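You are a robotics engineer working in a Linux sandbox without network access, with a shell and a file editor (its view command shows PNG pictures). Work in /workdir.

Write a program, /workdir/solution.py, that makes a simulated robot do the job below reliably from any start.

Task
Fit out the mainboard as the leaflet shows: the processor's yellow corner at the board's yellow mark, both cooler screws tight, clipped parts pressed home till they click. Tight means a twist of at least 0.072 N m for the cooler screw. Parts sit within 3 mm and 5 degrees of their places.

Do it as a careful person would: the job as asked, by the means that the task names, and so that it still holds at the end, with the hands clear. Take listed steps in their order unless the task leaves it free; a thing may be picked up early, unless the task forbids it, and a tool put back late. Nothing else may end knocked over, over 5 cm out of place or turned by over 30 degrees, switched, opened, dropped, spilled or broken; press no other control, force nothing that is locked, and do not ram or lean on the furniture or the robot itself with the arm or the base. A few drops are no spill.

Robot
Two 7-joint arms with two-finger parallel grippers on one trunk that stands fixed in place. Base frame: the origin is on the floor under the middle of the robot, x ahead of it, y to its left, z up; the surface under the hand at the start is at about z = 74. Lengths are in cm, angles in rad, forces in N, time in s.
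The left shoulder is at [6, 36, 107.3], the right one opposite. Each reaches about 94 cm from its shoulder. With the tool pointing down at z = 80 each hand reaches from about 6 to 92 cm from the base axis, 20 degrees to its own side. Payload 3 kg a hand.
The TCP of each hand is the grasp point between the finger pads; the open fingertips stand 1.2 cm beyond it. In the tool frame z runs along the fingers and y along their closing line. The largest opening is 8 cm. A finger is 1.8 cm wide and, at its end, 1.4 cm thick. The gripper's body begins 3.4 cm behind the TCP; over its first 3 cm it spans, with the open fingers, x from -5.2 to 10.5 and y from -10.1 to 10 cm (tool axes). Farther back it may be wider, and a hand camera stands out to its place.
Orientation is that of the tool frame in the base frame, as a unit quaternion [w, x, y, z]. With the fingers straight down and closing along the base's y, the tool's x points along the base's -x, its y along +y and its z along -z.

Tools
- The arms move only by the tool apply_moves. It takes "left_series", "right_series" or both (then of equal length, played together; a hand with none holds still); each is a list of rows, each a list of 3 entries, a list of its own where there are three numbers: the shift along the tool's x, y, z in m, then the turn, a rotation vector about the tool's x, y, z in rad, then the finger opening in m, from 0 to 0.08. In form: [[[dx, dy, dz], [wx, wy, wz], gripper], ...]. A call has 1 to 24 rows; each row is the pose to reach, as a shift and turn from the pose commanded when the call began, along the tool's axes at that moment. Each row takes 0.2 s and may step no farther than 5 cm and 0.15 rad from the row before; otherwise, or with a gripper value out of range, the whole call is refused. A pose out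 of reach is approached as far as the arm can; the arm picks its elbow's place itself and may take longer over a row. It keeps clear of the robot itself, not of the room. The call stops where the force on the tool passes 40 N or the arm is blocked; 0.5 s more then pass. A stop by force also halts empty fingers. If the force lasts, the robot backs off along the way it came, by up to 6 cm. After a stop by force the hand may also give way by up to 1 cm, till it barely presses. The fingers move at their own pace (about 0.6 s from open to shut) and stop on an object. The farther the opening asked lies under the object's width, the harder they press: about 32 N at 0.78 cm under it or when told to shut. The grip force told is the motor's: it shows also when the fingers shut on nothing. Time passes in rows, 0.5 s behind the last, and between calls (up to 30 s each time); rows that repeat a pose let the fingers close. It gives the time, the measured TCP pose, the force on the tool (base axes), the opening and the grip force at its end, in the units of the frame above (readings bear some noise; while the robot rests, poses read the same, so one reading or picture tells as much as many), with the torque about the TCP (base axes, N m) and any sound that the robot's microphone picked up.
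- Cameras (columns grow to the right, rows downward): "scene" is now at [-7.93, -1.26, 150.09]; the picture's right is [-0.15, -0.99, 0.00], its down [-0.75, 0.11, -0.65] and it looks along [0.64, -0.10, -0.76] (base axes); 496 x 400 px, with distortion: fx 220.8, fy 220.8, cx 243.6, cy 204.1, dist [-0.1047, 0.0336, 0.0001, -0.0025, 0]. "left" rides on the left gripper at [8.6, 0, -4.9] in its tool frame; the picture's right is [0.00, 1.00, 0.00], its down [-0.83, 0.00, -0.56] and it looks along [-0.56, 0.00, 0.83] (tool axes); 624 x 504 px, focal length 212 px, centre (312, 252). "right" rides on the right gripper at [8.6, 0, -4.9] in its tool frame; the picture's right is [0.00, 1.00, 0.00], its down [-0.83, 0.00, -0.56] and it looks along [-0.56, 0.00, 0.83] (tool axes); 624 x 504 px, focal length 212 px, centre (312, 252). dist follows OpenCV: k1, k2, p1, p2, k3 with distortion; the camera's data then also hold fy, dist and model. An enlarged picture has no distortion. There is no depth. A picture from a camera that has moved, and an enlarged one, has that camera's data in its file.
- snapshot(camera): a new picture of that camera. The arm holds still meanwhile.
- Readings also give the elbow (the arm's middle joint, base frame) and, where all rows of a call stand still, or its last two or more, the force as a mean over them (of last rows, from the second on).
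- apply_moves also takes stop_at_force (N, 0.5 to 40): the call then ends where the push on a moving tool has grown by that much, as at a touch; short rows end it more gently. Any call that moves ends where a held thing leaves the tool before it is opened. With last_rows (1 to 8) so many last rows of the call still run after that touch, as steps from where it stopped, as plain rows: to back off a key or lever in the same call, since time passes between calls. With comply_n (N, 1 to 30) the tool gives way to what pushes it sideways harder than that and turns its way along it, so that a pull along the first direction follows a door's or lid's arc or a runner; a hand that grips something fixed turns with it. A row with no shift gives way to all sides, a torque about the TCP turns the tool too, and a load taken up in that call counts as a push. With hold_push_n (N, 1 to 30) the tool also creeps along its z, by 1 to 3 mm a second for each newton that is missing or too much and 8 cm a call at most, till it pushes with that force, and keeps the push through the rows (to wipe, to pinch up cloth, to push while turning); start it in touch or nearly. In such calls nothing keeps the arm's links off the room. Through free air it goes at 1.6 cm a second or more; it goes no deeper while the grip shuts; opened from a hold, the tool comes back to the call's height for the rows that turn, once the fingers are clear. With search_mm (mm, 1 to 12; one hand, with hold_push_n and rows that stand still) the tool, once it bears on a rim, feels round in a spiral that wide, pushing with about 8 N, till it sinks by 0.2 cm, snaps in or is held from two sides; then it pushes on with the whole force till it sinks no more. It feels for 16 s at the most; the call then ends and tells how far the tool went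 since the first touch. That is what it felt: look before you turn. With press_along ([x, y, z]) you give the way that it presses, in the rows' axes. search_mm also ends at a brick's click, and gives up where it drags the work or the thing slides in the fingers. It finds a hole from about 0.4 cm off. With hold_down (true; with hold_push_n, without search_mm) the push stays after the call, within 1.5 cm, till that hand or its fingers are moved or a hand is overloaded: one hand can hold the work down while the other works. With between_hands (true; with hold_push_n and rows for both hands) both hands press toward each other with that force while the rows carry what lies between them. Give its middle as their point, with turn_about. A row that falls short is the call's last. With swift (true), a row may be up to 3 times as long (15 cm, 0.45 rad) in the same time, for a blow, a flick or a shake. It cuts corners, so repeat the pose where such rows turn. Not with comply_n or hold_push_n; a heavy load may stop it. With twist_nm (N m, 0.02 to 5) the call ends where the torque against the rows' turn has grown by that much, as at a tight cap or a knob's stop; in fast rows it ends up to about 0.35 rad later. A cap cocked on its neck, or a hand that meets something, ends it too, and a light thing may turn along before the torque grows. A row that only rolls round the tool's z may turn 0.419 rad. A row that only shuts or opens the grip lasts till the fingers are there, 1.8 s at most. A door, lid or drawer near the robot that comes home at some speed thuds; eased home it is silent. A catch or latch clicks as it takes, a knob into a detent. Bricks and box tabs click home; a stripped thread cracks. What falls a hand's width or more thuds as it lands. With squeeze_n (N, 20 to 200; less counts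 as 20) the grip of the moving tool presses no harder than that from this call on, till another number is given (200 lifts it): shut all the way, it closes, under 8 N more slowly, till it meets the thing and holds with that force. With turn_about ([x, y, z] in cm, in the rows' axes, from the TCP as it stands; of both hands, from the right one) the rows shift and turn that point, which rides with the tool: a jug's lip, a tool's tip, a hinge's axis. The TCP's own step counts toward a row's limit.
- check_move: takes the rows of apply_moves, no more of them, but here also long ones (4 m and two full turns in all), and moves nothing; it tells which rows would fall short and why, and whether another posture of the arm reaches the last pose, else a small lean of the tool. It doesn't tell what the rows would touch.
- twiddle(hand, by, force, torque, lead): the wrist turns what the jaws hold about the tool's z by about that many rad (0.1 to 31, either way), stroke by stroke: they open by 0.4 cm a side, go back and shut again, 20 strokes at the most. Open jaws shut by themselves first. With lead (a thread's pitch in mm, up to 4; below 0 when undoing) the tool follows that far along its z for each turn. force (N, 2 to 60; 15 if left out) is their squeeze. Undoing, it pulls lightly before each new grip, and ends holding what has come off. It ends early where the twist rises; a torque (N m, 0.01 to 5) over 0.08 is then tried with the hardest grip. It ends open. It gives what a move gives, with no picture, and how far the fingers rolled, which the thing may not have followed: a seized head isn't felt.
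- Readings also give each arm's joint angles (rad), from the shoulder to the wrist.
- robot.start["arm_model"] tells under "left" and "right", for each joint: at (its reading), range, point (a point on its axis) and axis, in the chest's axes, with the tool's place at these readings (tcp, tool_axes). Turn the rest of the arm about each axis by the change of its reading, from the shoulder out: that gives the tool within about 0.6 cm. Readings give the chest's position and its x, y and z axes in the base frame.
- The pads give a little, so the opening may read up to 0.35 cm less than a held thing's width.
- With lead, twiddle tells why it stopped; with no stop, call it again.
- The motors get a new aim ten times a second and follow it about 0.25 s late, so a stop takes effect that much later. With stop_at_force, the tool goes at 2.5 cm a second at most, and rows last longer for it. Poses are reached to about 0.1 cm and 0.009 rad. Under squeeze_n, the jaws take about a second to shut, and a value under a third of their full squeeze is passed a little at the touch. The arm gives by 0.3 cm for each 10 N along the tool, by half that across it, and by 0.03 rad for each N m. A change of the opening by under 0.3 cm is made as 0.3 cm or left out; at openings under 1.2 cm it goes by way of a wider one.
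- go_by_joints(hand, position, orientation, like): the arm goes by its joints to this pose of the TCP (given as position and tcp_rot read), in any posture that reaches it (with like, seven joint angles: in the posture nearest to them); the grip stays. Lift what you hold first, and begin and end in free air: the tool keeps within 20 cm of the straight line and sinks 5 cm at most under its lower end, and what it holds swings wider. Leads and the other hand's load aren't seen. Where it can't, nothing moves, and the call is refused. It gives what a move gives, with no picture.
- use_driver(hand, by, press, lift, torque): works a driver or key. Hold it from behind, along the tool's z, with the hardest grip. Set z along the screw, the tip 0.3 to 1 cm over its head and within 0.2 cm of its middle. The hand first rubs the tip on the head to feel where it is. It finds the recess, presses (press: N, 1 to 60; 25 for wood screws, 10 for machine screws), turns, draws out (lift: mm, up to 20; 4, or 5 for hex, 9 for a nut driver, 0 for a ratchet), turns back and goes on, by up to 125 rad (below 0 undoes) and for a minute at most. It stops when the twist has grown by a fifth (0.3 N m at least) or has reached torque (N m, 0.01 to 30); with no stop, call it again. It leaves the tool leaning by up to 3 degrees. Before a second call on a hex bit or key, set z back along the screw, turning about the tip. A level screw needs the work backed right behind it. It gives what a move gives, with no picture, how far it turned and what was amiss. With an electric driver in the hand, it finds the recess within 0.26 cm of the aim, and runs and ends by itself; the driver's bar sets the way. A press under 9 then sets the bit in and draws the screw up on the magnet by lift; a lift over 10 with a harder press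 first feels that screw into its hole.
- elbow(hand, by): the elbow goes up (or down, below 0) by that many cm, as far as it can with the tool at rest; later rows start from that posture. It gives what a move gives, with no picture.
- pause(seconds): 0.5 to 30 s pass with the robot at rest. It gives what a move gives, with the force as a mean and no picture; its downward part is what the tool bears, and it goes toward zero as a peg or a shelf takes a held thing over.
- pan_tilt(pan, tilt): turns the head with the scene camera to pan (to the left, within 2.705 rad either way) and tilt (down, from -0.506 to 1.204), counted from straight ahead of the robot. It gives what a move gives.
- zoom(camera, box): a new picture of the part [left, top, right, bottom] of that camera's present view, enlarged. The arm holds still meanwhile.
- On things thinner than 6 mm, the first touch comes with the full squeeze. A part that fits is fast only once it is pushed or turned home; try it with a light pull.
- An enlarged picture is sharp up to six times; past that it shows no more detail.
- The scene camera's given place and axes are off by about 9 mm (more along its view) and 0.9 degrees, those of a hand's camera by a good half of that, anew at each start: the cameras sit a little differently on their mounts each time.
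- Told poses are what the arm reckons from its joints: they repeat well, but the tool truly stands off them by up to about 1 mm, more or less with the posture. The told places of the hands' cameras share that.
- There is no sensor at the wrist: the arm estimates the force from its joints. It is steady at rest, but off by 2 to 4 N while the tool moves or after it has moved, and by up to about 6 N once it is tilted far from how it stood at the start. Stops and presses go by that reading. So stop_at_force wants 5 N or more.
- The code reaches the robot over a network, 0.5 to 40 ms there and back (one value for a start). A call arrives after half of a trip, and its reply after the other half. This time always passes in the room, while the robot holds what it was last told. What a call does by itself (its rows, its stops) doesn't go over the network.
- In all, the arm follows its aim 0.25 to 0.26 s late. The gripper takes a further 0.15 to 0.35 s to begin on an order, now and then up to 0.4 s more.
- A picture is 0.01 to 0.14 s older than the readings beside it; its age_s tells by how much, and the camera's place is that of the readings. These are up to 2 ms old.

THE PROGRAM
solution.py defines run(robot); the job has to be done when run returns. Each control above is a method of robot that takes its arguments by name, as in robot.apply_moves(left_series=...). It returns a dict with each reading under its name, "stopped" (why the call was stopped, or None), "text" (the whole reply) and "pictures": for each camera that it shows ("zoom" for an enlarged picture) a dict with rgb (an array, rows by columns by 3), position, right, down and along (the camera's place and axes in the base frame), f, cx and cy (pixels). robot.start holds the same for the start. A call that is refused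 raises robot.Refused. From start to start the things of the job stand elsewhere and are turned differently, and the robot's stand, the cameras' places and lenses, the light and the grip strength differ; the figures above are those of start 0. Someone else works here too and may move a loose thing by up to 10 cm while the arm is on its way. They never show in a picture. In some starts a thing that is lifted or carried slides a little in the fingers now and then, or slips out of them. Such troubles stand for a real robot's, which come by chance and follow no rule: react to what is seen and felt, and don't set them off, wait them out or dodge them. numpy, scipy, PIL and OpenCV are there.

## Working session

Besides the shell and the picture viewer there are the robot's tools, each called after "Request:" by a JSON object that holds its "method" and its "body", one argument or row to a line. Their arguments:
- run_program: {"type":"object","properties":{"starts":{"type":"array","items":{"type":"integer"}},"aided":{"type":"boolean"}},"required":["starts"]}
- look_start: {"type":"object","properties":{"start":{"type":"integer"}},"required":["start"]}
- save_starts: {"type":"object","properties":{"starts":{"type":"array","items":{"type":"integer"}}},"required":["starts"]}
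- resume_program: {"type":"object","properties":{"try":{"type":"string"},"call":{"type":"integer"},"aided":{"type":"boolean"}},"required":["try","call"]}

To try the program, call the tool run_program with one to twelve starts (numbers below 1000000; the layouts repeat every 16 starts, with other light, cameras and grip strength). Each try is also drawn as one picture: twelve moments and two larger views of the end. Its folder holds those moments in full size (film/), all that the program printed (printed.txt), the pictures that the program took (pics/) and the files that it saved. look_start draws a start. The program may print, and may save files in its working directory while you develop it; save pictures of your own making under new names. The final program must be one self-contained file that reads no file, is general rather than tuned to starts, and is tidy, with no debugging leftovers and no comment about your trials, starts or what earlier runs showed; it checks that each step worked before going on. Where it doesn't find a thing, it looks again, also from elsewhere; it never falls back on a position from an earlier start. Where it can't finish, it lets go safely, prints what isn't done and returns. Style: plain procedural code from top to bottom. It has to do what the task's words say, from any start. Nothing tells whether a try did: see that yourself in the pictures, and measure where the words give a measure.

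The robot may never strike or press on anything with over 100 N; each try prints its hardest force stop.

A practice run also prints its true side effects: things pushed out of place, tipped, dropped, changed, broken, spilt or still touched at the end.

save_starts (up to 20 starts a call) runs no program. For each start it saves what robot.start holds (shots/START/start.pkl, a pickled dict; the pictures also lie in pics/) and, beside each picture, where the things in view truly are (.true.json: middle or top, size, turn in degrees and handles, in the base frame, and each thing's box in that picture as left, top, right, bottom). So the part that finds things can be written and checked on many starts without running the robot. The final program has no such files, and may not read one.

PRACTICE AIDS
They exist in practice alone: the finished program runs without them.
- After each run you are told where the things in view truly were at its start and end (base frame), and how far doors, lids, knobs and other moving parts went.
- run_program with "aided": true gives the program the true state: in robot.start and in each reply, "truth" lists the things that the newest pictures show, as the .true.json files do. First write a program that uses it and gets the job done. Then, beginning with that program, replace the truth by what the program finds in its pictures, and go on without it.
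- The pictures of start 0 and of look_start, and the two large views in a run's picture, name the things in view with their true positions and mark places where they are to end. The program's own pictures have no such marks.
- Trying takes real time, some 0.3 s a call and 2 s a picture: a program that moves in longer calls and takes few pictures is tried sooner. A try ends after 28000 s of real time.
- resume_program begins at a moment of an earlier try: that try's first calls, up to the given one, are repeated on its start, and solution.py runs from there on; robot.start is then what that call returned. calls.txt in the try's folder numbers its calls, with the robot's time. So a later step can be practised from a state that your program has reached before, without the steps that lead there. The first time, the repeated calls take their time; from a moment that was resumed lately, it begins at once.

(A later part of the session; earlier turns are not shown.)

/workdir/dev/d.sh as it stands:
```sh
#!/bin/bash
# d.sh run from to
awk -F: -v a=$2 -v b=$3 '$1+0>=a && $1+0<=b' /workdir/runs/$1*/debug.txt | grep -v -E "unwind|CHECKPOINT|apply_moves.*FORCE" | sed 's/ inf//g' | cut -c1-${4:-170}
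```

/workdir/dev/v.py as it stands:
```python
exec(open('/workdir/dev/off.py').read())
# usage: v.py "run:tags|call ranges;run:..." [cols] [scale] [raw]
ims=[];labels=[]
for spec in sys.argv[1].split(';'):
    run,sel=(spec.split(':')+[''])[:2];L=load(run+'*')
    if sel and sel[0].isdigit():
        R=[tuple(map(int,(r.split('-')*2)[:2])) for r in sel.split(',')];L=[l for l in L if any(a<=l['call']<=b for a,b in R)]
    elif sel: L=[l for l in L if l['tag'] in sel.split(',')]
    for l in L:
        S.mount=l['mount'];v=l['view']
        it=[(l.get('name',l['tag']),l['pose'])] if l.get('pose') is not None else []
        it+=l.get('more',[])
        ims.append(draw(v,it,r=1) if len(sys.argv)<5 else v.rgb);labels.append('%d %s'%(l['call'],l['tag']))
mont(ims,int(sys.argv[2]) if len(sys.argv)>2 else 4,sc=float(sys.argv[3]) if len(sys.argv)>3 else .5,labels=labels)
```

Request:
{"method": "run_program", "body": {
  "starts": [192,197,200,202,204,205,206,207],
  "aided": true
}}

```text
start 192: the program ran to its end; ended at 1518 s after 858 calls; force stops 0; side effects: none; picture: runs/040_start192/film.png
truly, at the start (base frame, cm): bare mainboard middle [58.6, -14.3, 76.1], turned 173.0 degrees; processor middle [49.0, 10.0, 75.7], turned -98.0 degrees; socket frame middle [48.8, 25.1, 74.4], turned 145.0 degrees; processor cooler middle [77.3, 13.7, 75.8], turned 142.0 degrees; tall regulator heat sink middle [58.9, 24.4, 75.1], turned 93.0 degrees; low regulator heat sink middle [58.6, 15.9, 74.7], turned 134.0 degrees; chipset heat sink middle [50.0, 34.4, 74.6], turned -69.0 degrees; drive heat sink middle [65.2, 15.9, 74.5], turned -102.0 degrees; cooler screw middle [58.1, 9.4, 74.4], turned 166.0 degrees; cooler screw middle [48.7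, 1.4, 74.4], turned -116.0 degrees; cooler fan middle [73.0, 31.4, 74.7], turned 85.0 degrees; memory stick middle [48.7, -44.0, 76.3], turned -171.0 degrees; memory stick middle [53.0, -43.4, 76.3], turned -171.0 degrees; video card middle [64.0, -52.2, 75.6], turned -22.0 degrees; network card middle [59.1, -43.0, 77.6], turned -81.0 degrees; card holder middle [59.2, -43.4, 75.4], turned -81.0 degrees
truly, at the end (base frame, cm): bare mainboard middle [58.6, -14.2, 76.1], turned 173.0 degrees; processor middle [59.5, -18.3, 76.1], turned 174.0 degrees; socket frame middle [59.5, -18.3, 76.0], turned -7.0 degrees; processor cooler middle [59.5, -18.3, 78.1], turned -6.0 degrees; tall regulator heat sink middle [66.6, -19.5, 76.9], turned -7.0 degrees; low regulator heat sink middle [59.0, -23.1, 76.5], turned 173.0 degrees; chipset heat sink middle [51.4, -6.5, 76.4], turned 173.0 degrees; drive heat sink middle [62.3, -13.2, 76.3], turned -6.0 degrees; cooler screw middle [64.2, -18.8, 77.1], turned -18.0 degrees; cooler screw middle [54.9, -17.8, 77.1], turned -137.0 degrees; cooler fan middle [59.5, -18.3, 80.1], turned -6.0 degrees; memory stick middle [48.7, -44.0, 76.3], turned -171.0 degrees; memory stick middle [53.0, -43.4, 76.3], turned -171.0 degrees; video card middle [64.0, -52.2, 75.6], turned -22.0 degrees; network card middle [59.1, -43.0, 77.6], turned -81.0 degrees; card holder middle [59.2, -43.4, 75.4], turned -81.0 degrees
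858 done 10

start 197: the program ran to its end; ended at 2064 s after 1072 calls; force stops 0; side effects: none; picture: runs/040_start197/film.png
truly, at the start (base frame, cm): bare mainboard middle [55.7, -10.1, 76.1], turned 4.0 degrees; processor middle [44.9, 7.0, 75.7], turned -81.0 degrees; socket frame middle [45.0, 21.2, 74.4], turned -138.0 degrees; processor cooler middle [73.7, 11.1, 75.8], turned -107.0 degrees; tall regulator heat sink middle [54.3, 20.3, 75.1], turned -86.0 degrees; low regulator heat sink middle [76.9, -4.8, 74.7], turned 18.0 degrees; chipset heat sink middle [56.4, 39.6, 74.6], turned -96.0 degrees; drive heat sink middle [72.6, 33.7, 74.5], turned 76.0 degrees; cooler screw middle [53.9, 6.5, 75.5], turned -71.0 degrees; cooler screw middle [56.3, 16.2, 74.4], turned 82.0 degrees; cooler fan middle [56.7, 30.2, 74.7], turned -37.0 degrees; memory stick middle [47.8, -34.6, 76.3], turned 165.0 degrees; memory stick middle [52.1, -35.7, 76.3], turned 165.0 degrees; video card middle [61.1, -42.9, 77.0], turned 76.0 degrees; network card middle [57.7, -37.7, 77.6], turned -105.0 degrees; screw block middle [55.6, 7.1, 74.7], turned 19.0 degrees
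truly, at the end (base frame, cm): bare mainboard middle [55.7, -10.1, 76.1], turned 4.0 degrees; processor middle [54.0, -6.2, 76.1], turned 4.0 degrees; socket frame middle [54.0, -6.2, 76.0], turned 4.0 degrees; processor cooler middle [54.0, -6.2, 78.1], turned -176.0 degrees; tall regulator heat sink middle [46.8, -6.3, 76.9], turned 4.0 degrees; low regulator heat sink middle [53.7, -1.4, 76.5], turned 4.0 degrees; chipset heat sink middle [64.1, -16.3, 76.4], turned -176.0 degrees; drive heat sink middle [52.2, -11.7, 76.3], turned 4.0 degrees; cooler screw middle [49.4, -6.9, 77.2], turned -114.0 degrees; cooler screw middle [60.2, 7.5, 74.7], turned -145.0 degrees; cooler fan middle [54.0, -6.2, 80.1], turned -176.0 degrees; memory stick middle [47.8, -34.6, 76.3], turned 165.0 degrees; memory stick middle [52.1, -35.7, 76.3], turned 165.0 degrees; video card middle [61.1, -42.9, 77.0], turned 76.0 degrees; network card middle [57.7, -37.7, 77.6], turned -105.0 degrees; card holder middle [57.6, -38.2, 75.4], turned -105.0 degrees
screw 1 FAILED 644 ['753 no hand can take the screw 1', '759 no hand can take the screw 1', '838 he fingers did not get hold of the screw 1']
screw 2 FAILED 929 ['971 no hand can take the screw 2', '974 no hand can take the screw 2', '990 no hand can take the screw 2']
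1072 done 8

start 200: the program did not end by itself; ended at 168 s after 100 calls; force stops 0; side effects: none; picture: runs/040_start200/film.png
truly, at the start (base frame, cm): bare mainboard middle [65.6, -0.7, 76.1], turned 0.0 degrees; processor middle [49.5, 20.0, 75.7], turned -114.0 degrees; socket frame middle [62.9, 38.3, 74.4], turned -15.0 degrees; processor cooler middle [68.8, 21.3, 75.8], turned -177.0 degrees; tall regulator heat sink middle [55.0, 35.4, 75.1], turned 25.0 degrees; low regulator heat sink middle [83.5, 25.7, 74.7], turned 54.0 degrees; chipset heat sink middle [47.6, 38.5, 74.6], turned -99.0 degrees; drive heat sink middle [43.0, 29.9, 74.5], turned 93.0 degrees; cooler screw middle [57.6, 24.0, 74.4], turned 167.0 degrees; cooler screw middle [50.8, 11.8, 74.4], turned 71.0 degrees; cooler fan middle [74.0, 35.6, 74.7], turned 27.0 degrees; memory stick middle [46.2, -28.7, 76.3], turned 177.0 degrees; memory stick middle [50.6, -29.0, 76.3], turned 177.0 degrees; video card middle [72.4, -17.6, 75.4], turned 150.0 degrees; network card middle [56.5, -29.9, 77.6], turned -93.0 degrees; processor rest middle [49.5, 20.0, 74.7], turned -114.0 degrees
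truly, at the end (base frame, cm): bare mainboard middle [65.6, -0.7, 76.1], turned 0.0 degrees; processor middle [58.1, 10.4, 75.3], turned -54.0 degrees; socket frame middle [62.9, 38.3, 74.4], turned -15.0 degrees; processor cooler middle [68.8, 21.3, 75.8], turned -177.0 degrees; tall regulator heat sink middle [55.0, 35.4, 75.1], turned 25.0 degrees; low regulator heat sink middle [83.5, 25.7, 74.7], turned 54.0 degrees; chipset heat sink middle [47.6, 38.5, 74.6], turned -99.0 degrees; drive heat sink middle [43.0, 29.9, 74.5], turned 93.0 degrees; cooler screw middle [57.6, 24.0, 74.4], turned 167.0 degrees; cooler screw middle [50.8, 11.8, 74.4], turned 71.0 degrees; cooler fan middle [74.0, 35.6, 74.7], turned 27.0 degrees; memory stick middle [46.2, -28.7, 76.3], turned 177.0 degrees; memory stick middle [50.6, -29.0, 76.3], turned 177.0 degrees; video card middle [72.4, -17.6, 75.4], turned 150.0 degrees; network card middle [56.5, -29.9, 77.6], turned -93.0 degrees; screw block middle [60.3, 14.5, 74.7], turned 0.0 degrees

start 202: the program ran to its end; ended at 2126 s after 1326 calls; force stops 0; side effects: none; picture: runs/040_start202/film.png
truly, at the start (base frame, cm): bare mainboard middle [52.6, -13.8, 76.1], turned 6.0 degrees; processor middle [41.2, 6.2, 75.7], turned -101.0 degrees; socket frame middle [42.5, 20.2, 74.4], turned -64.0 degrees; processor cooler middle [67.3, 18.9, 75.8], turned 0.0 degrees; tall regulator heat sink middle [56.9, 37.3, 75.1], turned -135.0 degrees; low regulator heat sink middle [31.4, 5.2, 74.7], turned 120.0 degrees; chipset heat sink middle [69.9, 30.1, 74.6], turned -73.0 degrees; drive heat sink middle [65.2, 4.6, 74.5], turned -104.0 degrees; cooler screw middle [52.4, 11.2, 74.4],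 turned 122.0 degrees; cooler screw middle [70.4, -0.4, 74.4], turned 39.0 degrees; cooler fan middle [53.0, 27.0, 74.7], turned -135.0 degrees; memory stick middle [34.6, -42.4, 76.3], turned -177.0 degrees; memory stick middle [39.0, -42.2, 76.3], turned -177.0 degrees; video card middle [50.8, -48.0, 77.4], turned -179.0 degrees; network card middle [45.0, -42.2, 77.6], turned -87.0 degrees; screw block middle [50.3, 4.5, 74.7], turned 0.0 degrees
truly, at the end (base frame, cm): bare mainboard middle [52.7, -13.9, 76.1], turned 6.0 degrees; socket frame middle [50.9, -10.1, 76.0], turned -174.0 degrees; processor cooler middle [50.9, -10.0, 78.1], turned 6.0 degrees; tall regulator heat sink middle [43.7, -10.4, 76.9], turned 6.0 degrees; low regulator heat sink middle [50.4, -5.3, 76.5], turned -174.0 degrees; chipset heat sink middle [61.3, -19.8, 76.4], turned -174.0 degrees; drive heat sink middle [49.2, -15.6, 76.3], turned -174.0 degrees; cooler screw middle [55.5, -9.6, 77.1], turned -52.0 degrees; cooler screw middle [53.7, -0.3, 74.4], turned 59.0 degrees; cooler fan middle [50.9, -10.0, 80.1], turned -84.0 degrees; memory stick middle [34.6, -42.4, 76.3], turned -177.0 degrees; memory stick middle [39.0, -42.2, 76.3], turned -177.0 degrees; video card middle [50.8, -48.0, 77.4], turned -179.0 degrees; network card middle [45.0, -42.2, 77.6], turned -87.0 degrees; electric cross screwdriver middle [72.0, -58.2, 89.9], turned -101.0 degrees; way bar (green end pushed in: it drives in; red: o middle [71.6, -58.1, 84.8], slid to 0.5 (shut -0.5, open 0.5)
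truly, parts that move: way bar (green end pushed in: it drives in; red: o slides from -5 (shut) to 5 (open) mm: 5 at the start, 5 to 5 on the way, 5 at the end
screw 1 OK 604 ['626 the screw 1 has slipped out of the fingers']
screw 2 FAILED 809 ['878 no hand can take the screw 2', '881 no hand can take the screw 2', '918 no hand can take the screw 2']
fan FAILED 921 ['1043  has to be gripped anew to be pressed home', '1128  has to be gripped anew to be pressed home', '1225  has to be gripped anew to be pressed home']
1326 done 8

start 204: the program ran to its end; ended at 1523 s after 935 calls; force stops 0; side effects: none; picture: runs/040_start204/film.png
truly, at the start (base frame, cm): bare mainboard middle [60.3, -15.0, 76.1], turned -94.0 degrees; processor middle [48.8, 9.1, 75.7], turned -61.0 degrees; socket frame middle [50.8, 20.6, 74.4], turned -131.0 degrees; processor cooler middle [69.2, 19.2, 75.8], turned 119.0 degrees; tall regulator heat sink middle [84.3, 12.6, 75.1], turned -67.0 degrees; low regulator heat sink middle [56.9, 30.6, 74.7], turned -69.0 degrees; chipset heat sink middle [48.1, 37.2, 74.6], turned -32.0 degrees; drive heat sink middle [43.6, -10.6, 74.5], turned 53.0 degrees; cooler screw middle [48.4, 0.4, 74.4], turned -54.0 degrees; cooler fan middle [78.5, 32.4, 74.7], turned 107.0 degrees; memory stick middle [46.8, -39.0, 76.3], turned 180.0 degrees; memory stick middle [51.2, -39.0, 76.3], turned 180.0 degrees; video card middle [71.1, -34.3, 75.5], turned 72.0 degrees; network card middle [57.1, -39.5, 77.6], turned -90.0 degrees; screw block middle [60.3, 4.5, 74.7], turned 0.0 degrees; processor rest middle [48.8, 9.1, 74.7], turned -61.0 degrees
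truly, at the end (base frame, cm): bare mainboard middle [60.3, -15.0, 76.1], turned -94.0 degrees; processor middle [64.3, -13.9, 76.1], turned -94.0 degrees; socket frame middle [64.3, -13.9, 75.9], turned 86.0 degrees; processor cooler middle [64.3, -13.9, 78.1], turned 86.0 degrees; tall regulator heat sink middle [65.2, -6.7, 76.9], turned 86.0 degrees; low regulator heat sink middle [69.1, -14.2, 76.5], turned -94.0 degrees; chipset heat sink middle [52.9, -22.5, 76.4], turned -94.0 degrees; drive heat sink middle [59.1, -11.3, 76.3], turned 86.0 degrees; cooler screw middle [64.7, -9.2, 77.1], turned -65.0 degrees; cooler screw middle [64.0, -18.6, 77.1], turned -87.0 degrees; cooler fan middle [64.3, -13.9, 80.1], turned -4.0 degrees; memory stick middle [46.8, -39.0, 76.3], turned 180.0 degrees; memory stick middle [51.2, -39.0, 76.3], turned 180.0 degrees; video card middle [71.1, -34.3, 75.5], turned 72.0 degrees; network card middle [57.1, -39.5, 77.6], turned -90.0 degrees; card holder middle [57.2, -40.0, 75.4], turned -90.0 degrees
935 done 10

start 205: the program did not end by itself; ended at 188 s after 105 calls; force stops 0; side effects: none; picture: runs/040_start205/film.png
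truly, at the start (base frame, cm): bare mainboard middle [64.4, -10.0, 76.1], turned 5.0 degrees; processor middle [55.6, 9.1, 75.7], turned -89.0 degrees; socket frame middle [67.9, 39.5, 74.4], turned -68.0 degrees; processor cooler middle [79.5, 15.5, 75.8], turned 21.0 degrees; tall regulator heat sink middle [60.2, 24.2, 75.1], turned -8.0 degrees; low regulator heat sink middle [78.7, 33.4, 74.7], turned 159.0 degrees; chipset heat sink middle [52.9, 21.0, 74.6], turned -47.0 degrees; drive heat sink middle [67.0, 18.3, 74.5], turned -93.0 degrees; cooler screw middle [58.2, 16.1, 74.4], turned 84.0 degrees; cooler screw middle [61.5, 17.7, 74.4], turned 105.0 degrees; cooler fan middle [54.6, 37.3, 74.7], turned 28.0 degrees; memory stick middle [50.1, -35.6, 76.3], turned -178.0 degrees; memory stick middle [54.5, -35.4, 76.3], turned -178.0 degrees; video card middle [74.6, -32.3, 75.5], turned 51.0 degrees; network card middle [60.5, -35.7, 77.6], turned -88.0 degrees; screw block middle [65.3, 9.5, 74.7], turned 0.0 degrees
truly, at the end (base frame, cm): bare mainboard middle [64.4, -10.0, 76.1], turned 5.0 degrees; processor middle [62.7, -6.1, 76.1], turned 4.0 degrees; socket frame middle [67.9, 39.5, 74.4], turned -68.0 degrees; processor cooler middle [79.5, 15.5, 75.8], turned 21.0 degrees; tall regulator heat sink middle [60.2, 24.2, 75.1], turned -8.0 degrees; low regulator heat sink middle [78.7, 33.4, 74.7], turned 159.0 degrees; chipset heat sink middle [52.9, 21.0, 74.6], turned -47.0 degrees; drive heat sink middle [67.0, 18.3, 74.5], turned -93.0 degrees; cooler screw middle [58.2, 16.1, 74.4], turned 84.0 degrees; cooler screw middle [61.5, 17.7, 74.4], turned 105.0 degrees; cooler fan middle [54.6, 37.3, 74.7], turned 28.0 degrees; memory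 stick middle [50.1, -35.6, 76.3], turned -178.0 degrees; memory stick middle [54.5, -35.4, 76.3], turned -178.0 degrees; video card middle [74.6, -32.3, 75.5], turned 51.0 degrees; network card middle [60.5, -35.7, 77.6], turned -88.0 degrees; screw block middle [65.3, 9.5, 74.7], turned 0.0 degrees

start 206: the program ran to its end; ended at 1801 s after 1037 calls; force stops 0; side effects: none; picture: runs/040_start206/film.png
truly, at the start (base frame, cm): bare mainboard middle [64.3, -2.9, 76.1], turned -88.0 degrees; processor middle [54.0, 15.0, 75.7], turned -89.0 degrees; socket frame middle [48.8, 26.8, 74.4], turned 57.0 degrees; processor cooler middle [89.9, 25.7, 75.8], turned 73.0 degrees; tall regulator heat sink middle [49.1, 46.5, 75.1], turned 150.0 degrees; low regulator heat sink middle [84.7, 43.1, 74.7], turned 9.0 degrees; chipset heat sink middle [66.8, 22.8, 74.6], turned 177.0 degrees; drive heat sink middle [64.5, 41.4, 74.5], turned 114.0 degrees; cooler screw middle [56.6, 21.0, 74.4], turned -78.0 degrees; cooler screw middle [75.3, 18.0, 74.4], turned -37.0 degrees; cooler fan middle [74.6, 39.1, 74.7], turned 40.0 degrees; memory stick middle [53.1, -33.2, 76.3], turned -167.0 degrees; memory stick middle [57.3, -32.2, 76.3], turned -167.0 degrees; video card middle [70.7, -29.5, 78.0], turned -77.0 degrees; network card middle [63.3, -31.4, 77.6], turned -77.0 degrees; card holder middle [63.5, -31.9, 75.4], turned -77.0 degrees
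truly, at the end (base frame, cm): bare mainboard middle [64.3, -2.9, 76.1], turned -88.0 degrees; processor middle [68.3, -1.3, 76.1], turned -88.0 degrees; socket frame middle [68.3, -1.4, 76.0], turned 92.0 degrees; processor cooler middle [68.2, -1.4, 78.1], turned -88.0 degrees; tall regulator heat sink middle [68.4, 5.9, 76.9], turned 92.0 degrees; low regulator heat sink middle [73.1, -1.2, 76.5], turned 92.0 degrees; chipset heat sink middle [57.8, -11.1, 76.4], turned -88.0 degrees; drive heat sink middle [62.8, 0.7, 76.3], turned 92.0 degrees; cooler screw middle [68.4, -6.0, 77.1], turned -144.0 degrees; cooler screw middle [68.1, 3.3, 77.1], turned -169.0 degrees; cooler fan middle [68.2, -1.4, 80.1], turned 2.0 degrees; memory stick middle [53.1, -33.2, 76.3], turned -167.0 degrees; memory stick middle [57.3, -32.2, 76.3], turned -167.0 degrees; video card middle [70.7, -29.5, 78.0], turned -77.0 degrees; network card middle [63.3, -31.4, 77.6], turned -77.0 degrees; card holder middle [63.5, -31.9, 75.4], turned -77.0 degrees
cooler OK 580 ['646 the cooler has slipped out of the fingers']
1037 done 10

start 207: the program did not end by itself; ended at 677 s after 364 calls; force stops 0; side effects: none; picture: runs/040_start207/film.png
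truly, at the start (base frame, cm): bare mainboard middle [56.7, -15.0, 76.1], turned 85.0 degrees; processor middle [54.2, 3.8, 75.7], turned -90.0 degrees; socket frame middle [86.3, 20.8, 74.4], turned -78.0 degrees; processor cooler middle [78.8, 5.3, 75.8], turned 65.0 degrees; tall regulator heat sink middle [59.6, 29.3, 75.1], turned -49.0 degrees; low regulator heat sink middle [54.0, 19.5, 74.7], turned -112.0 degrees; chipset heat sink middle [69.1, 36.2, 74.6], turned -23.0 degrees; drive heat sink middle [60.6, 12.9, 74.5], turned 68.0 degrees; cooler fan middle [77.4, 22.4, 74.7], turned 174.0 degrees; memory stick middle [57.2, -42.8, 76.3], turned -179.0 degrees; memory stick middle [61.6, -42.7, 76.3], turned -179.0 degrees; video card middle [78.8, -19.9, 75.1], turned 109.0 degrees; network card middle [67.6, -43.1, 77.6], turned -89.0 degrees; screw block middle [65.3, 4.5, 74.7], turned 0.0 degrees; processor rest middle [54.2, 3.8, 74.7], turned -90.0 degrees; card holder middle [67.7, -43.6, 75.4], turned -89.0 degrees
truly, at the end (base frame, cm): bare mainboard middle [56.7, -15.0, 76.1], turned 85.0 degrees; processor middle [54.9, -1.0, 74.6], turned -98.0 degrees; socket frame middle [86.3, 20.8, 74.4], turned -78.0 degrees; processor cooler middle [78.8, 5.3, 75.8], turned 65.0 degrees; tall regulator heat sink middle [59.6, 29.3, 75.1], turned -49.0 degrees; low regulator heat sink middle [54.0, 19.5, 74.7], turned -112.0 degrees; chipset heat sink middle [69.1, 36.2, 74.6], turned -23.0 degrees; drive heat sink middle [60.6, 12.9, 74.5], turned 68.0 degrees; cooler screw middle [70.7, 13.9, 74.4], turned -138.0 degrees; cooler screw middle [71.5, -3.0, 74.4], turned 176.0 degrees; cooler fan middle [77.4, 22.4, 74.7], turned 174.0 degrees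; memory stick middle [57.2, -42.8, 76.3], turned -179.0 degrees; memory stick middle [61.6, -42.7, 76.3], turned -179.0 degrees; video card middle [78.8, -19.9, 75.1], turned 109.0 degrees; network card middle [67.6, -43.1, 77.6], turned -89.0 degrees; processor rest middle [54.2, 3.9, 74.7], turned -91.0 degrees
truly, parts that move: way bar (green end pushed in: it drives in; red: o slides from -5 (shut) to 5 (open) mm: 5 at the start, 5 to 5 on the way, 5 at the end
```

```bash
cd /workdir; free -m | head -2; for r in 200 205 207; do tail -n 3 runs/040_start$r/debug.txt | cut -c1-150; tail -n 3 runs/040_start$r/printed.txt; ls runs/040_start$r | tr '\n' ' '; done
```

```text
               total        used        free      shared  buff/cache   available
Mem:            3984         357        2656          13        1203        3626
89: unwind left [ 0.13 -0.32 -0.47  2.41 -0.17  1.02 -0.23] [-0.36 -0.28  0.    2.41 -0.    1.01 -0.36] [-0.34 -0.28 -0.02  2.41 -0.01  1.01 -0.36] [0
93: TRUE moved processor [58.1, 10.4, 75.3] -54.0 26 first [ 49.5  20.   75.7 -11.4   0. ]
97: unwind left [-0.33  0.28  0.62  2.09  0.25  0.81 -1.67] [ 0.27  0.23  0.    2.08  0.46  0.86 -1.81] [ 0.27  0.23  0.    2.08  0.46  0.87 -1.81] [0
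calls.txt debug.txt film film.png pics printed.txt solution.py state_stock_53.pkl 92: DROP processor (62.67 -6.08 79.94 y4.5 t0.2)
95: Trying again: DROPPED processor
99: TRUE moved processor [62.7, -6.1, 76.1] 4.0 0 first [55.6  9.1 75.7 -8.9  0. ]
calls.txt debug.txt film film.png pics printed.txt solution.py state_stock_55.pkl 354: yellow [-0.001  0.004  0.015  0.497]
354: Trying again: the processor is not to be seen
354: CHECKPOINT trouble 354 662.3 cpu 157
calls.txt debug.txt film film.png pics printed.txt solution.py state_stock_55.pkl state_trouble_182.pkl state_trouble_268.pkl state_trouble_354.pkl 
```

```bash
cd /workdir; dev/d.sh 040_start207 88 190 150 | grep -v "TRUE held" | head -30; python3 dev/v.py "040_start207:90-135" 5 0.4
```

```text
88: DROP processor (53.90 -0.66 81.98 y-130.9 t0.2)
91: Trying again: DROPPED processor
99: TRUE moved processor [54.9, -1.0, 74.6] -98.0 11 first [54.2  3.8 75.7 -9.   0. ]
109: inspect processor (54.90 -1.06 74.35 y-7.4 t12.5) (54.83 -1.03 74.46 y-8.2 t11.0) 0.89 [0.794]
109: yellow [0.004 0.008 0.01  0.473]
112: inspect processor (54.90 -1.06 74.35 y-7.4 t12.5) (54.87 -1.01 74.36 y-8.3 t10.1) 0.73 [0.57]
112: yellow [0.001 0.004 0.009 0.504]
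116: inspect processor (54.86 -1.07 74.46 y81.9 t14.2) (54.82 -1.06 74.49 y81.9 t11.0) 0.88 [0.862]
116: yellow [0.009 0.014 0.472 0.008]
119: inspect processor (54.86 -1.07 74.46 y81.9 t14.2) (54.85 -1.04 74.40 y81.7 t10.7) 0.81 [0.631]
119: yellow [ 0.004  0.013  0.503 -0.001]
122: inspect processor (54.87 -1.10 74.51 y-98.1 t16.5) (54.85 -1.05 74.47 y-98.1 t11.0) 0.89 [0.82]
122: yellow [0.473 0.007 0.004 0.009]
125: inspect processor (54.87 -1.10 74.51 y-98.1 t16.5) (54.87 -1.04 74.40 y-98.2 t10.6) 0.83 [0.599]
125: yellow [ 0.506 -0.002  0.003  0.01 ]
128: inspect processor (54.85 -1.09 74.48 y-96.5 t15.7) (54.83 -1.07 74.47 y-98.1 t11.1) 0.89 [0.825]
128: yellow [0.475 0.004 0.007 0.013]
131: inspect processor (54.85 -1.09 74.48 y-96.5 t15.7) (54.86 -1.05 74.41 y-98.3 t10.6) 0.81 [0.608]
131: yellow [0.507 0.002 0.005 0.01 ]
159: inspect processor (54.75 -1.12 74.39 y-7.8 t12.8) (54.84 -1.04 74.47 y-8.1 t11.0) 0.87 [0.836]
159: yellow [0.009 0.011 0.013 0.473]
162: inspect processor (54.75 -1.12 74.39 y-7.8 t12.8) (54.85 -1.03 74.42 y-8.2 t10.6) 0.85 [0.61]
162: yellow [0.001 0.003 0.013 0.505]
166: inspect processor (54.70 -1.10 74.55 y82.8 t12.9) (54.86 -1.05 74.46 y81.8 t10.9) 0.86 [0.811]
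166: yellow [0.007 0.011 0.471 0.01 ]
169: inspect processor (54.70 -1.10 74.55 y82.8 t12.9) (54.88 -1.05 74.42 y81.7 t11.1) 0.88 [0.611]
169: yellow [0.006 0.012 0.504 0.005]
173: inspect processor (54.71 -1.03 74.69 y-96.2 t11.7) (54.84 -1.06 74.47 y-98.1 t10.8) 0.92 [0.858]
173: yellow [0.476 0.005 0.004 0.013]
176: inspect processor (54.71 -1.03 74.69 y-96.2 t11.7) (54.87 -1.05 74.38 y-98.2 t10.8) 0.86 [0.63]Traceback (most recent call last):
  File "/workdir/dev/v.py", line 5, in <module>
    run,sel=(spec.split(':')+[''])[:2];L=load(run+'*')
                                         ~~~~^^^^^^^^^
  File "<string>", line 6, in load
IndexError: list index out of range
```

View /tmp/a.png

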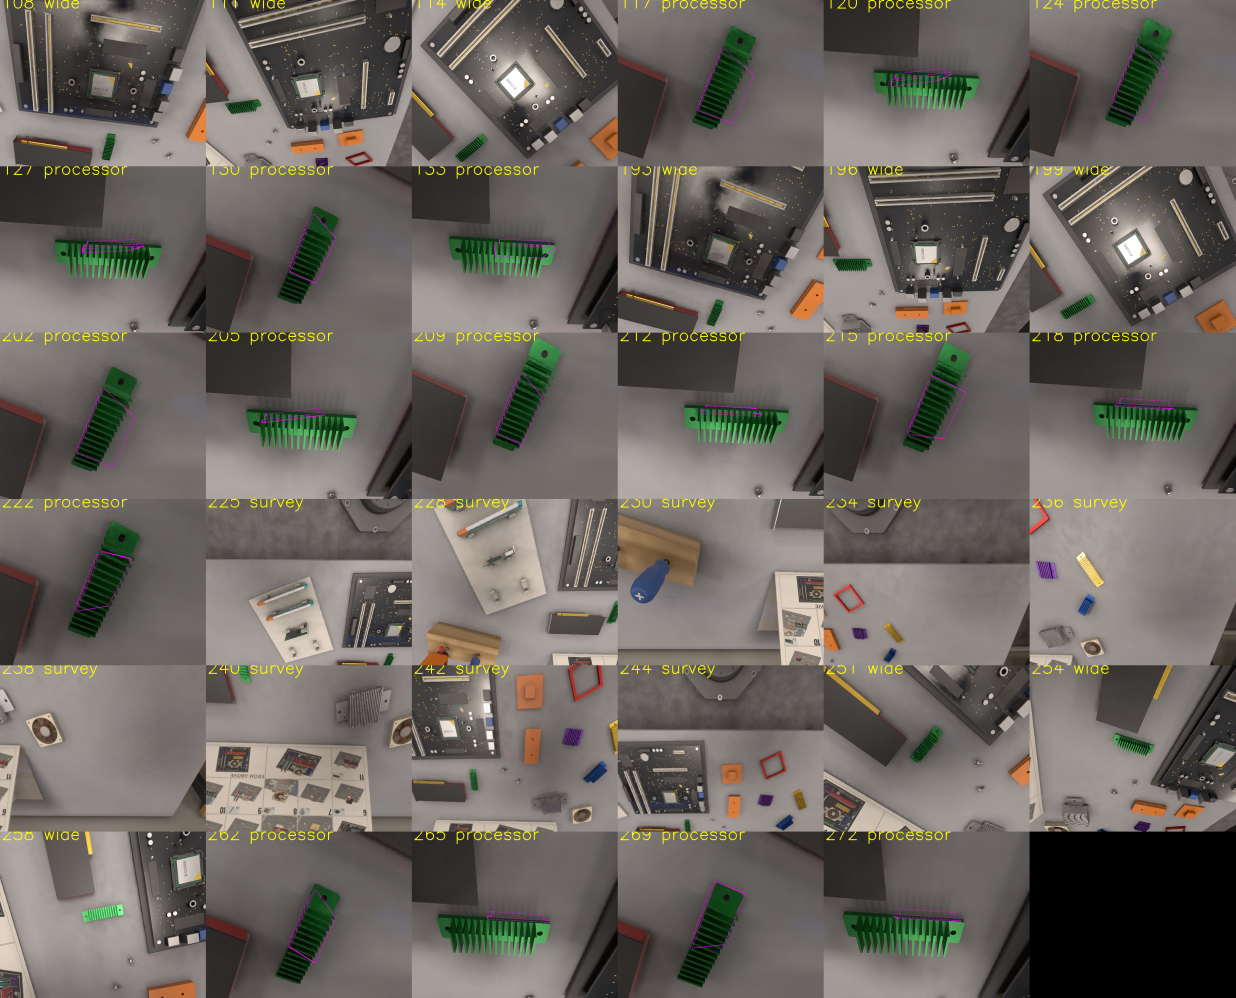

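```bash
cd /workdir; F='grep -v -E "TRUE held|yellow|reach in|seat costs"'; dev/d.sh 040_start197 660 995 135 | grep -E "DROP|Trying|TRUE moved|inspect|pick|shut|put down" | sed 's/inspect screw \(.\) ([^)]*)/insp\1/' | head -64
```

```text
679: shut 0.8 0.9 r f[-0.7,0.1,0.8] tq[-0.29,0.21,0.17] w0.80 g31 | 
688: DROP screw 1 (60.75 12.51 81.55 y-58.9 t18.1)
691: Trying again: DROPPED screw 1
699: TRUE moved cooler screw [60.2, 7.5, 74.7] -145.0 180 first [53.9  6.5 75.5 -7.1  0. ]
711: insp1 (58.00 -1.16 76.34 y59.9 t69.2) 0.25 [0.322]
714: insp1 (59.34 -1.04 76.33 y106.1 t67.1) 0.37 [0.608]
717: insp1 (59.40 -0.95 76.12 y108.6 t65.0) 0.36 [0.605]
721: insp1 (57.90 -0.98 76.43 y85.3 t96.0) 0.34 [0.397]
724: insp1 (58.00 -1.10 76.15 y87.8 t69.1) 0.32 [0.565]
727: insp1 (55.47 -3.26 79.10 y-59.2 t36.4) 0.62 [0.826]
730: insp1 (55.23 -3.68 79.21 y-65.9 t8.6) 0.64 [0.552]
736: insp1 (60.11 7.90 74.17 y-50.3 t75.0) 0.4 [0.444]
739: insp1 (60.28 7.80 74.31 y68.1 t102.5) 0.45 [0.675]
743: insp1 (66.28 1.97 74.17 y-177.4 t75.0) 0.26 [0.187]
746: insp1 (60.77 6.94 74.17 y119.9 t75.0) 0.53 [0.535]
749: insp1 (60.19 6.21 74.24 y7.4 t82.4) 0.56 [0.778]
753: insp1 (57.63 5.39 74.17 y23.2 t75.0) 0.19 [0.107]
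753: Trying again: no hand can take the screw 1
756: insp1 (60.76 7.22 74.17 y129.8 t75.0) 0.33 [0.339]
759: insp1 (60.09 6.62 73.59 y104.6 t46.9) 0.6 [0.652]
759: Trying again: no hand can take the screw 1
776: insp1 (54.31 -4.64 79.65 y-98.7 t70.4) 0.54 [0.787]
779: insp1 (54.57 -5.42 79.79 y-57.9 t55.6) 0.67 [0.861]
783: insp1 (53.95 -5.01 78.78 y127.8 t27.9) 0.56 [0.854]
786: insp1 (53.80 -5.44 79.26 y115.1 t49.0) 0.56 [0.691]
790: insp1 (53.05 -4.82 80.47 y-162.2 t123.0) 0.57 [0.995]
793: insp1 (53.25 -5.79 80.24 y-109.0 t121.5) 0.59 [0.788]
797: insp1 (52.42 -4.00 79.68 y46.5 t74.4) 0.59 [0.972]
800: insp1 (52.41 -4.92 79.35 y42.9 t50.5) 0.51 [0.636]
809: insp1 (60.01 7.80 74.17 y-73.6 t75.0) 0.44 [0.519]
812: insp1 (60.16 7.96 74.18 y-58.7 t75.4) 0.37 [0.51]
816: insp1 (66.00 1.62 74.17 y-168.2 t75.0) 0.3 [0.138]
819: insp1 (66.07 1.96 74.17 y-178.1 t75.0) 0.22 [0.192]
822: insp1 (56.38 4.94 74.17 y23.2 t75.0) 0.17 [0.112]
822: pick screw 1 right [-0.45 0.00 2.12 | 0.0 -0.0 0.0] 1.7000000000000002
836: shut 0.0 0.9 r f[1.8,0.5,0.2] tq[-0.19,-0.02,0.24] w0.00 g24 | 
838: Trying again: the fingers did not get hold of the screw 1
842: insp1 (55.07 -5.00 79.79 y-102.4 t55.6) 0.53 [0.796]
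845: insp1 (54.61 -5.43 79.80 y-57.0 t55.3) 0.58 [0.818]
883: insp1 (49.33 -6.53 76.44 y3.9 t0.0) 0.12 [0.497]
886: insp1 (56.19 -6.19 79.55 y21.7 t104.7) 0.52 [0.837]
889: insp1 (56.32 -5.37 79.60 y-135.3 t83.1) 0.57 [0.927]
894: insp1 (54.96 -8.27 79.64 y54.7 t73.9) 0.57 [0.899]
897: insp1 (55.18 -8.35 79.77 y-41.2 t73.7) 0.57 [0.974]
900: insp1 (54.41 -6.35 80.23 y25.7 t108.4) 0.56 [0.883]
903: insp1 (54.79 -6.24 79.79 y-151.6 t87.0) 0.51 [0.882]
906: insp1 (55.63 -5.69 80.13 y2.6 t112.1) 0.57 [0.892]
909: insp1 (55.07 -5.46 79.84 y112.6 t88.5) 0.57 [0.9]
913: insp1 (58.72 -5.76 76.44 y-1.6 t0.0) 0.18 [0.546]
920: insp1 (56.48 1.03 74.17 y37.0 t75.0) 0.21 [0.103]
923: insp1 (48.11 1.79 74.17 y-63.7 t75.0) 0.16 [0.079]
923: pick screw 1 left [-0.91 0.00 1.52 | 0.0 -87.0 0.0] 1.7000000000000002
929: Trying again: the screw 1 is no longer where it was
934: insp2 (53.83 6.54 74.80 y-149.9 t0.0) 0.92 [0.776]
934: pick screw 2 left [0.00 0.00 2.12 | 0.0 -0.0 0.0] 1.7000000000000002
943: shut 0.8 0.9 l f[0.5,-1.3,-0.3] tq[0.27,0.03,-0.14] w0.80 g31 | 
947: DROP screw 2 (49.39 -6.61 80.13 y176.6 t0.0)
950: Trying again: DROPPED screw 2
958: TRUE moved cooler screw [49.4, -6.9, 77.2] -110.0 63 first [53.9  6.5 75.5 -7.1  0. ]
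968: insp2 (49.28 -6.24 76.88 y-9.0 t63.4) 0.93 [1.178]
971: insp2 (49.28 -6.23 76.87 y-5.3 t64.1) 0.93 [1.224]
971: Trying again: no hand can take the screw 2
974: insp2 (49.32 -6.23 76.87 y-84.7 t64.1) 0.92 [1.137]
974: Trying again: no hand can take the screw 2
```

```bash
cd /workdir; dev/d.sh 040_start202 840 920 135 | grep -E "DROP|Trying|TRUE moved|inspect|pick|shut|put down|plan" | sed 's/inspect screw \(.\) ([^)]*)/insp\1/' | head -12; dev/d.sh 040_start202 935 1043 135 | grep -E "DROP|Trying|TRUE moved|inspect|pick|put down|over|lowered|push|eased" | sed 's/tq.*//' | head -42; python3 dev/v.py "040_start202:875-881,945-975" 6 0.33
```

```text
848: insp2 (47.86 -11.96 78.12 y-55.4 t139.5) 0.43 [0.423]
851: insp2 (48.88 -11.26 78.77 y-55.9 t151.3) 0.51 [0.549]
855: insp2 (50.85 -10.56 79.81 y-146.8 t43.6) 0.55 [0.582]
858: insp2 (51.40 -10.86 80.53 y-31.7 t105.6) 0.53 [0.769]
861: insp2 (50.38 -9.61 79.19 y136.2 t28.3) 0.47 [0.573]
864: insp2 (50.78 -9.98 79.77 y82.6 t97.0) 0.45 [0.751]
868: insp2 (49.05 -11.54 79.75 y71.5 t66.1) 0.47 [0.484]
871: insp2 (49.25 -11.48 79.69 y59.7 t73.8) 0.58 [0.828]
875: insp2 (54.33 -0.53 74.17 y164.7 t75.0) 0.65 [0.704]
878: insp2 (54.33 -0.50 74.17 y164.7 t75.0) 0.77 [0.827]
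878: plan screw 2 None 0
878: plan screw 2 0.8 0
938: hover fan [0.06 -0.01 0.00 | 0.0 0.0 -0.0] 0.97 2.0
952: DROP fan (51.15 9.29 81.57 y117.4 t0.4)
955: Trying again: DROPPED fan
961: TRUE moved cooler fan [46.7, 13.5, 74.7] -137.0 180 first [ 53.   27.   74.7 -13.5   0. ]
972: inspect fan (46.71 13.51 74.00 y-47.0 t0.0) (46.72 13.45 74.03 y-46.7 t0.0) 0.96 [1.176]
972: pick fan right [0.00 0.00 1.45 | -0.0 -0.0 -180.0] 6.8
982: hover fan [-0.03 0.06 0.01 | -0.0 0.0 0.1] 0.95 2.0
996: over [-0.01 0.00 0.88 | 0.1 -0.0 -0.2]
997: lowered [-0.05 -0.02 0.02 | 0.1 -0.0 -0.2]
998: push (50.85 -10.08 80.79 y-84.4 t180.0) r f[2.1,1.1,8.2] 
999: push (50.85 -10.07 80.79 y-84.4 t180.0) r f[-0.7,0.5,18.2] 
1000: push (50.87 -10.06 80.77 y-84.4 t179.9) r f[-3.7,-1.2,19.4] 
1001: push (50.88 -10.06 80.75 y-84.4 t179.7) r f[-3.0,0.1,25.2] 
1002: push (50.90 -10.06 80.73 y-84.4 t179.7) r f[-2.4,-1.0,31.5] 
1004: eased r f[4.3,1.1,-1.4] 
1017: over [-0.02 -0.03 0.93 | 0.0 -0.1 -0.1]
1018: lowered [-0.05 -0.00 -0.02 | -0.0 -0.0 -0.0]
1019: push (50.89 -10.09 80.73 y-84.4 t179.4) r f[0.5,2.6,7.5] 
1020: push (50.89 -10.08 80.73 y-84.4 t179.5) r f[-1.6,-0.8,13.3] 
1021: push (50.90 -10.08 80.73 y-84.4 t179.4) r f[-6.0,-1.2,21.6] 
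1022: push (50.91 -10.07 80.72 y-84.4 t179.4) r f[-2.7,-2.1,27.1] 
1023: push (50.91 -10.08 80.71 y-84.4 t179.3) r f[-1.8,-1.2,31.4] 
1025: eased r f[-0.2,0.8,-0.7] 
1033: over [0.05 -0.01 0.93 | -0.2 -0.1 -0.1]
1034: lowered [0.06 -0.00 0.01 | -0.1 -0.0 0.0]
1035: push (50.90 -10.17 80.71 y-84.3 t179.3) r f[-2.7,0.3,10.4] 
1036: push (50.90 -10.17 80.71 y-84.3 t179.3) r f[-3.9,0.8,16.3] 
1037: push (50.91 -10.16 80.70 y-84.3 t179.3) r f[-2.8,-0.5,20.6] 
1038: push (50.91 -10.16 80.70 y-84.3 t179.3) r f[-2.4,0.9,26.6] 
1039: push (50.91 -10.16 80.69 y-84.3 t179.2) r f[-1.9,-0.7,31.9] 
1041: eased r f[1.1,2.1,1.9] 
1043: Trying again: the fan has to be gripped anew to be pressed home
```

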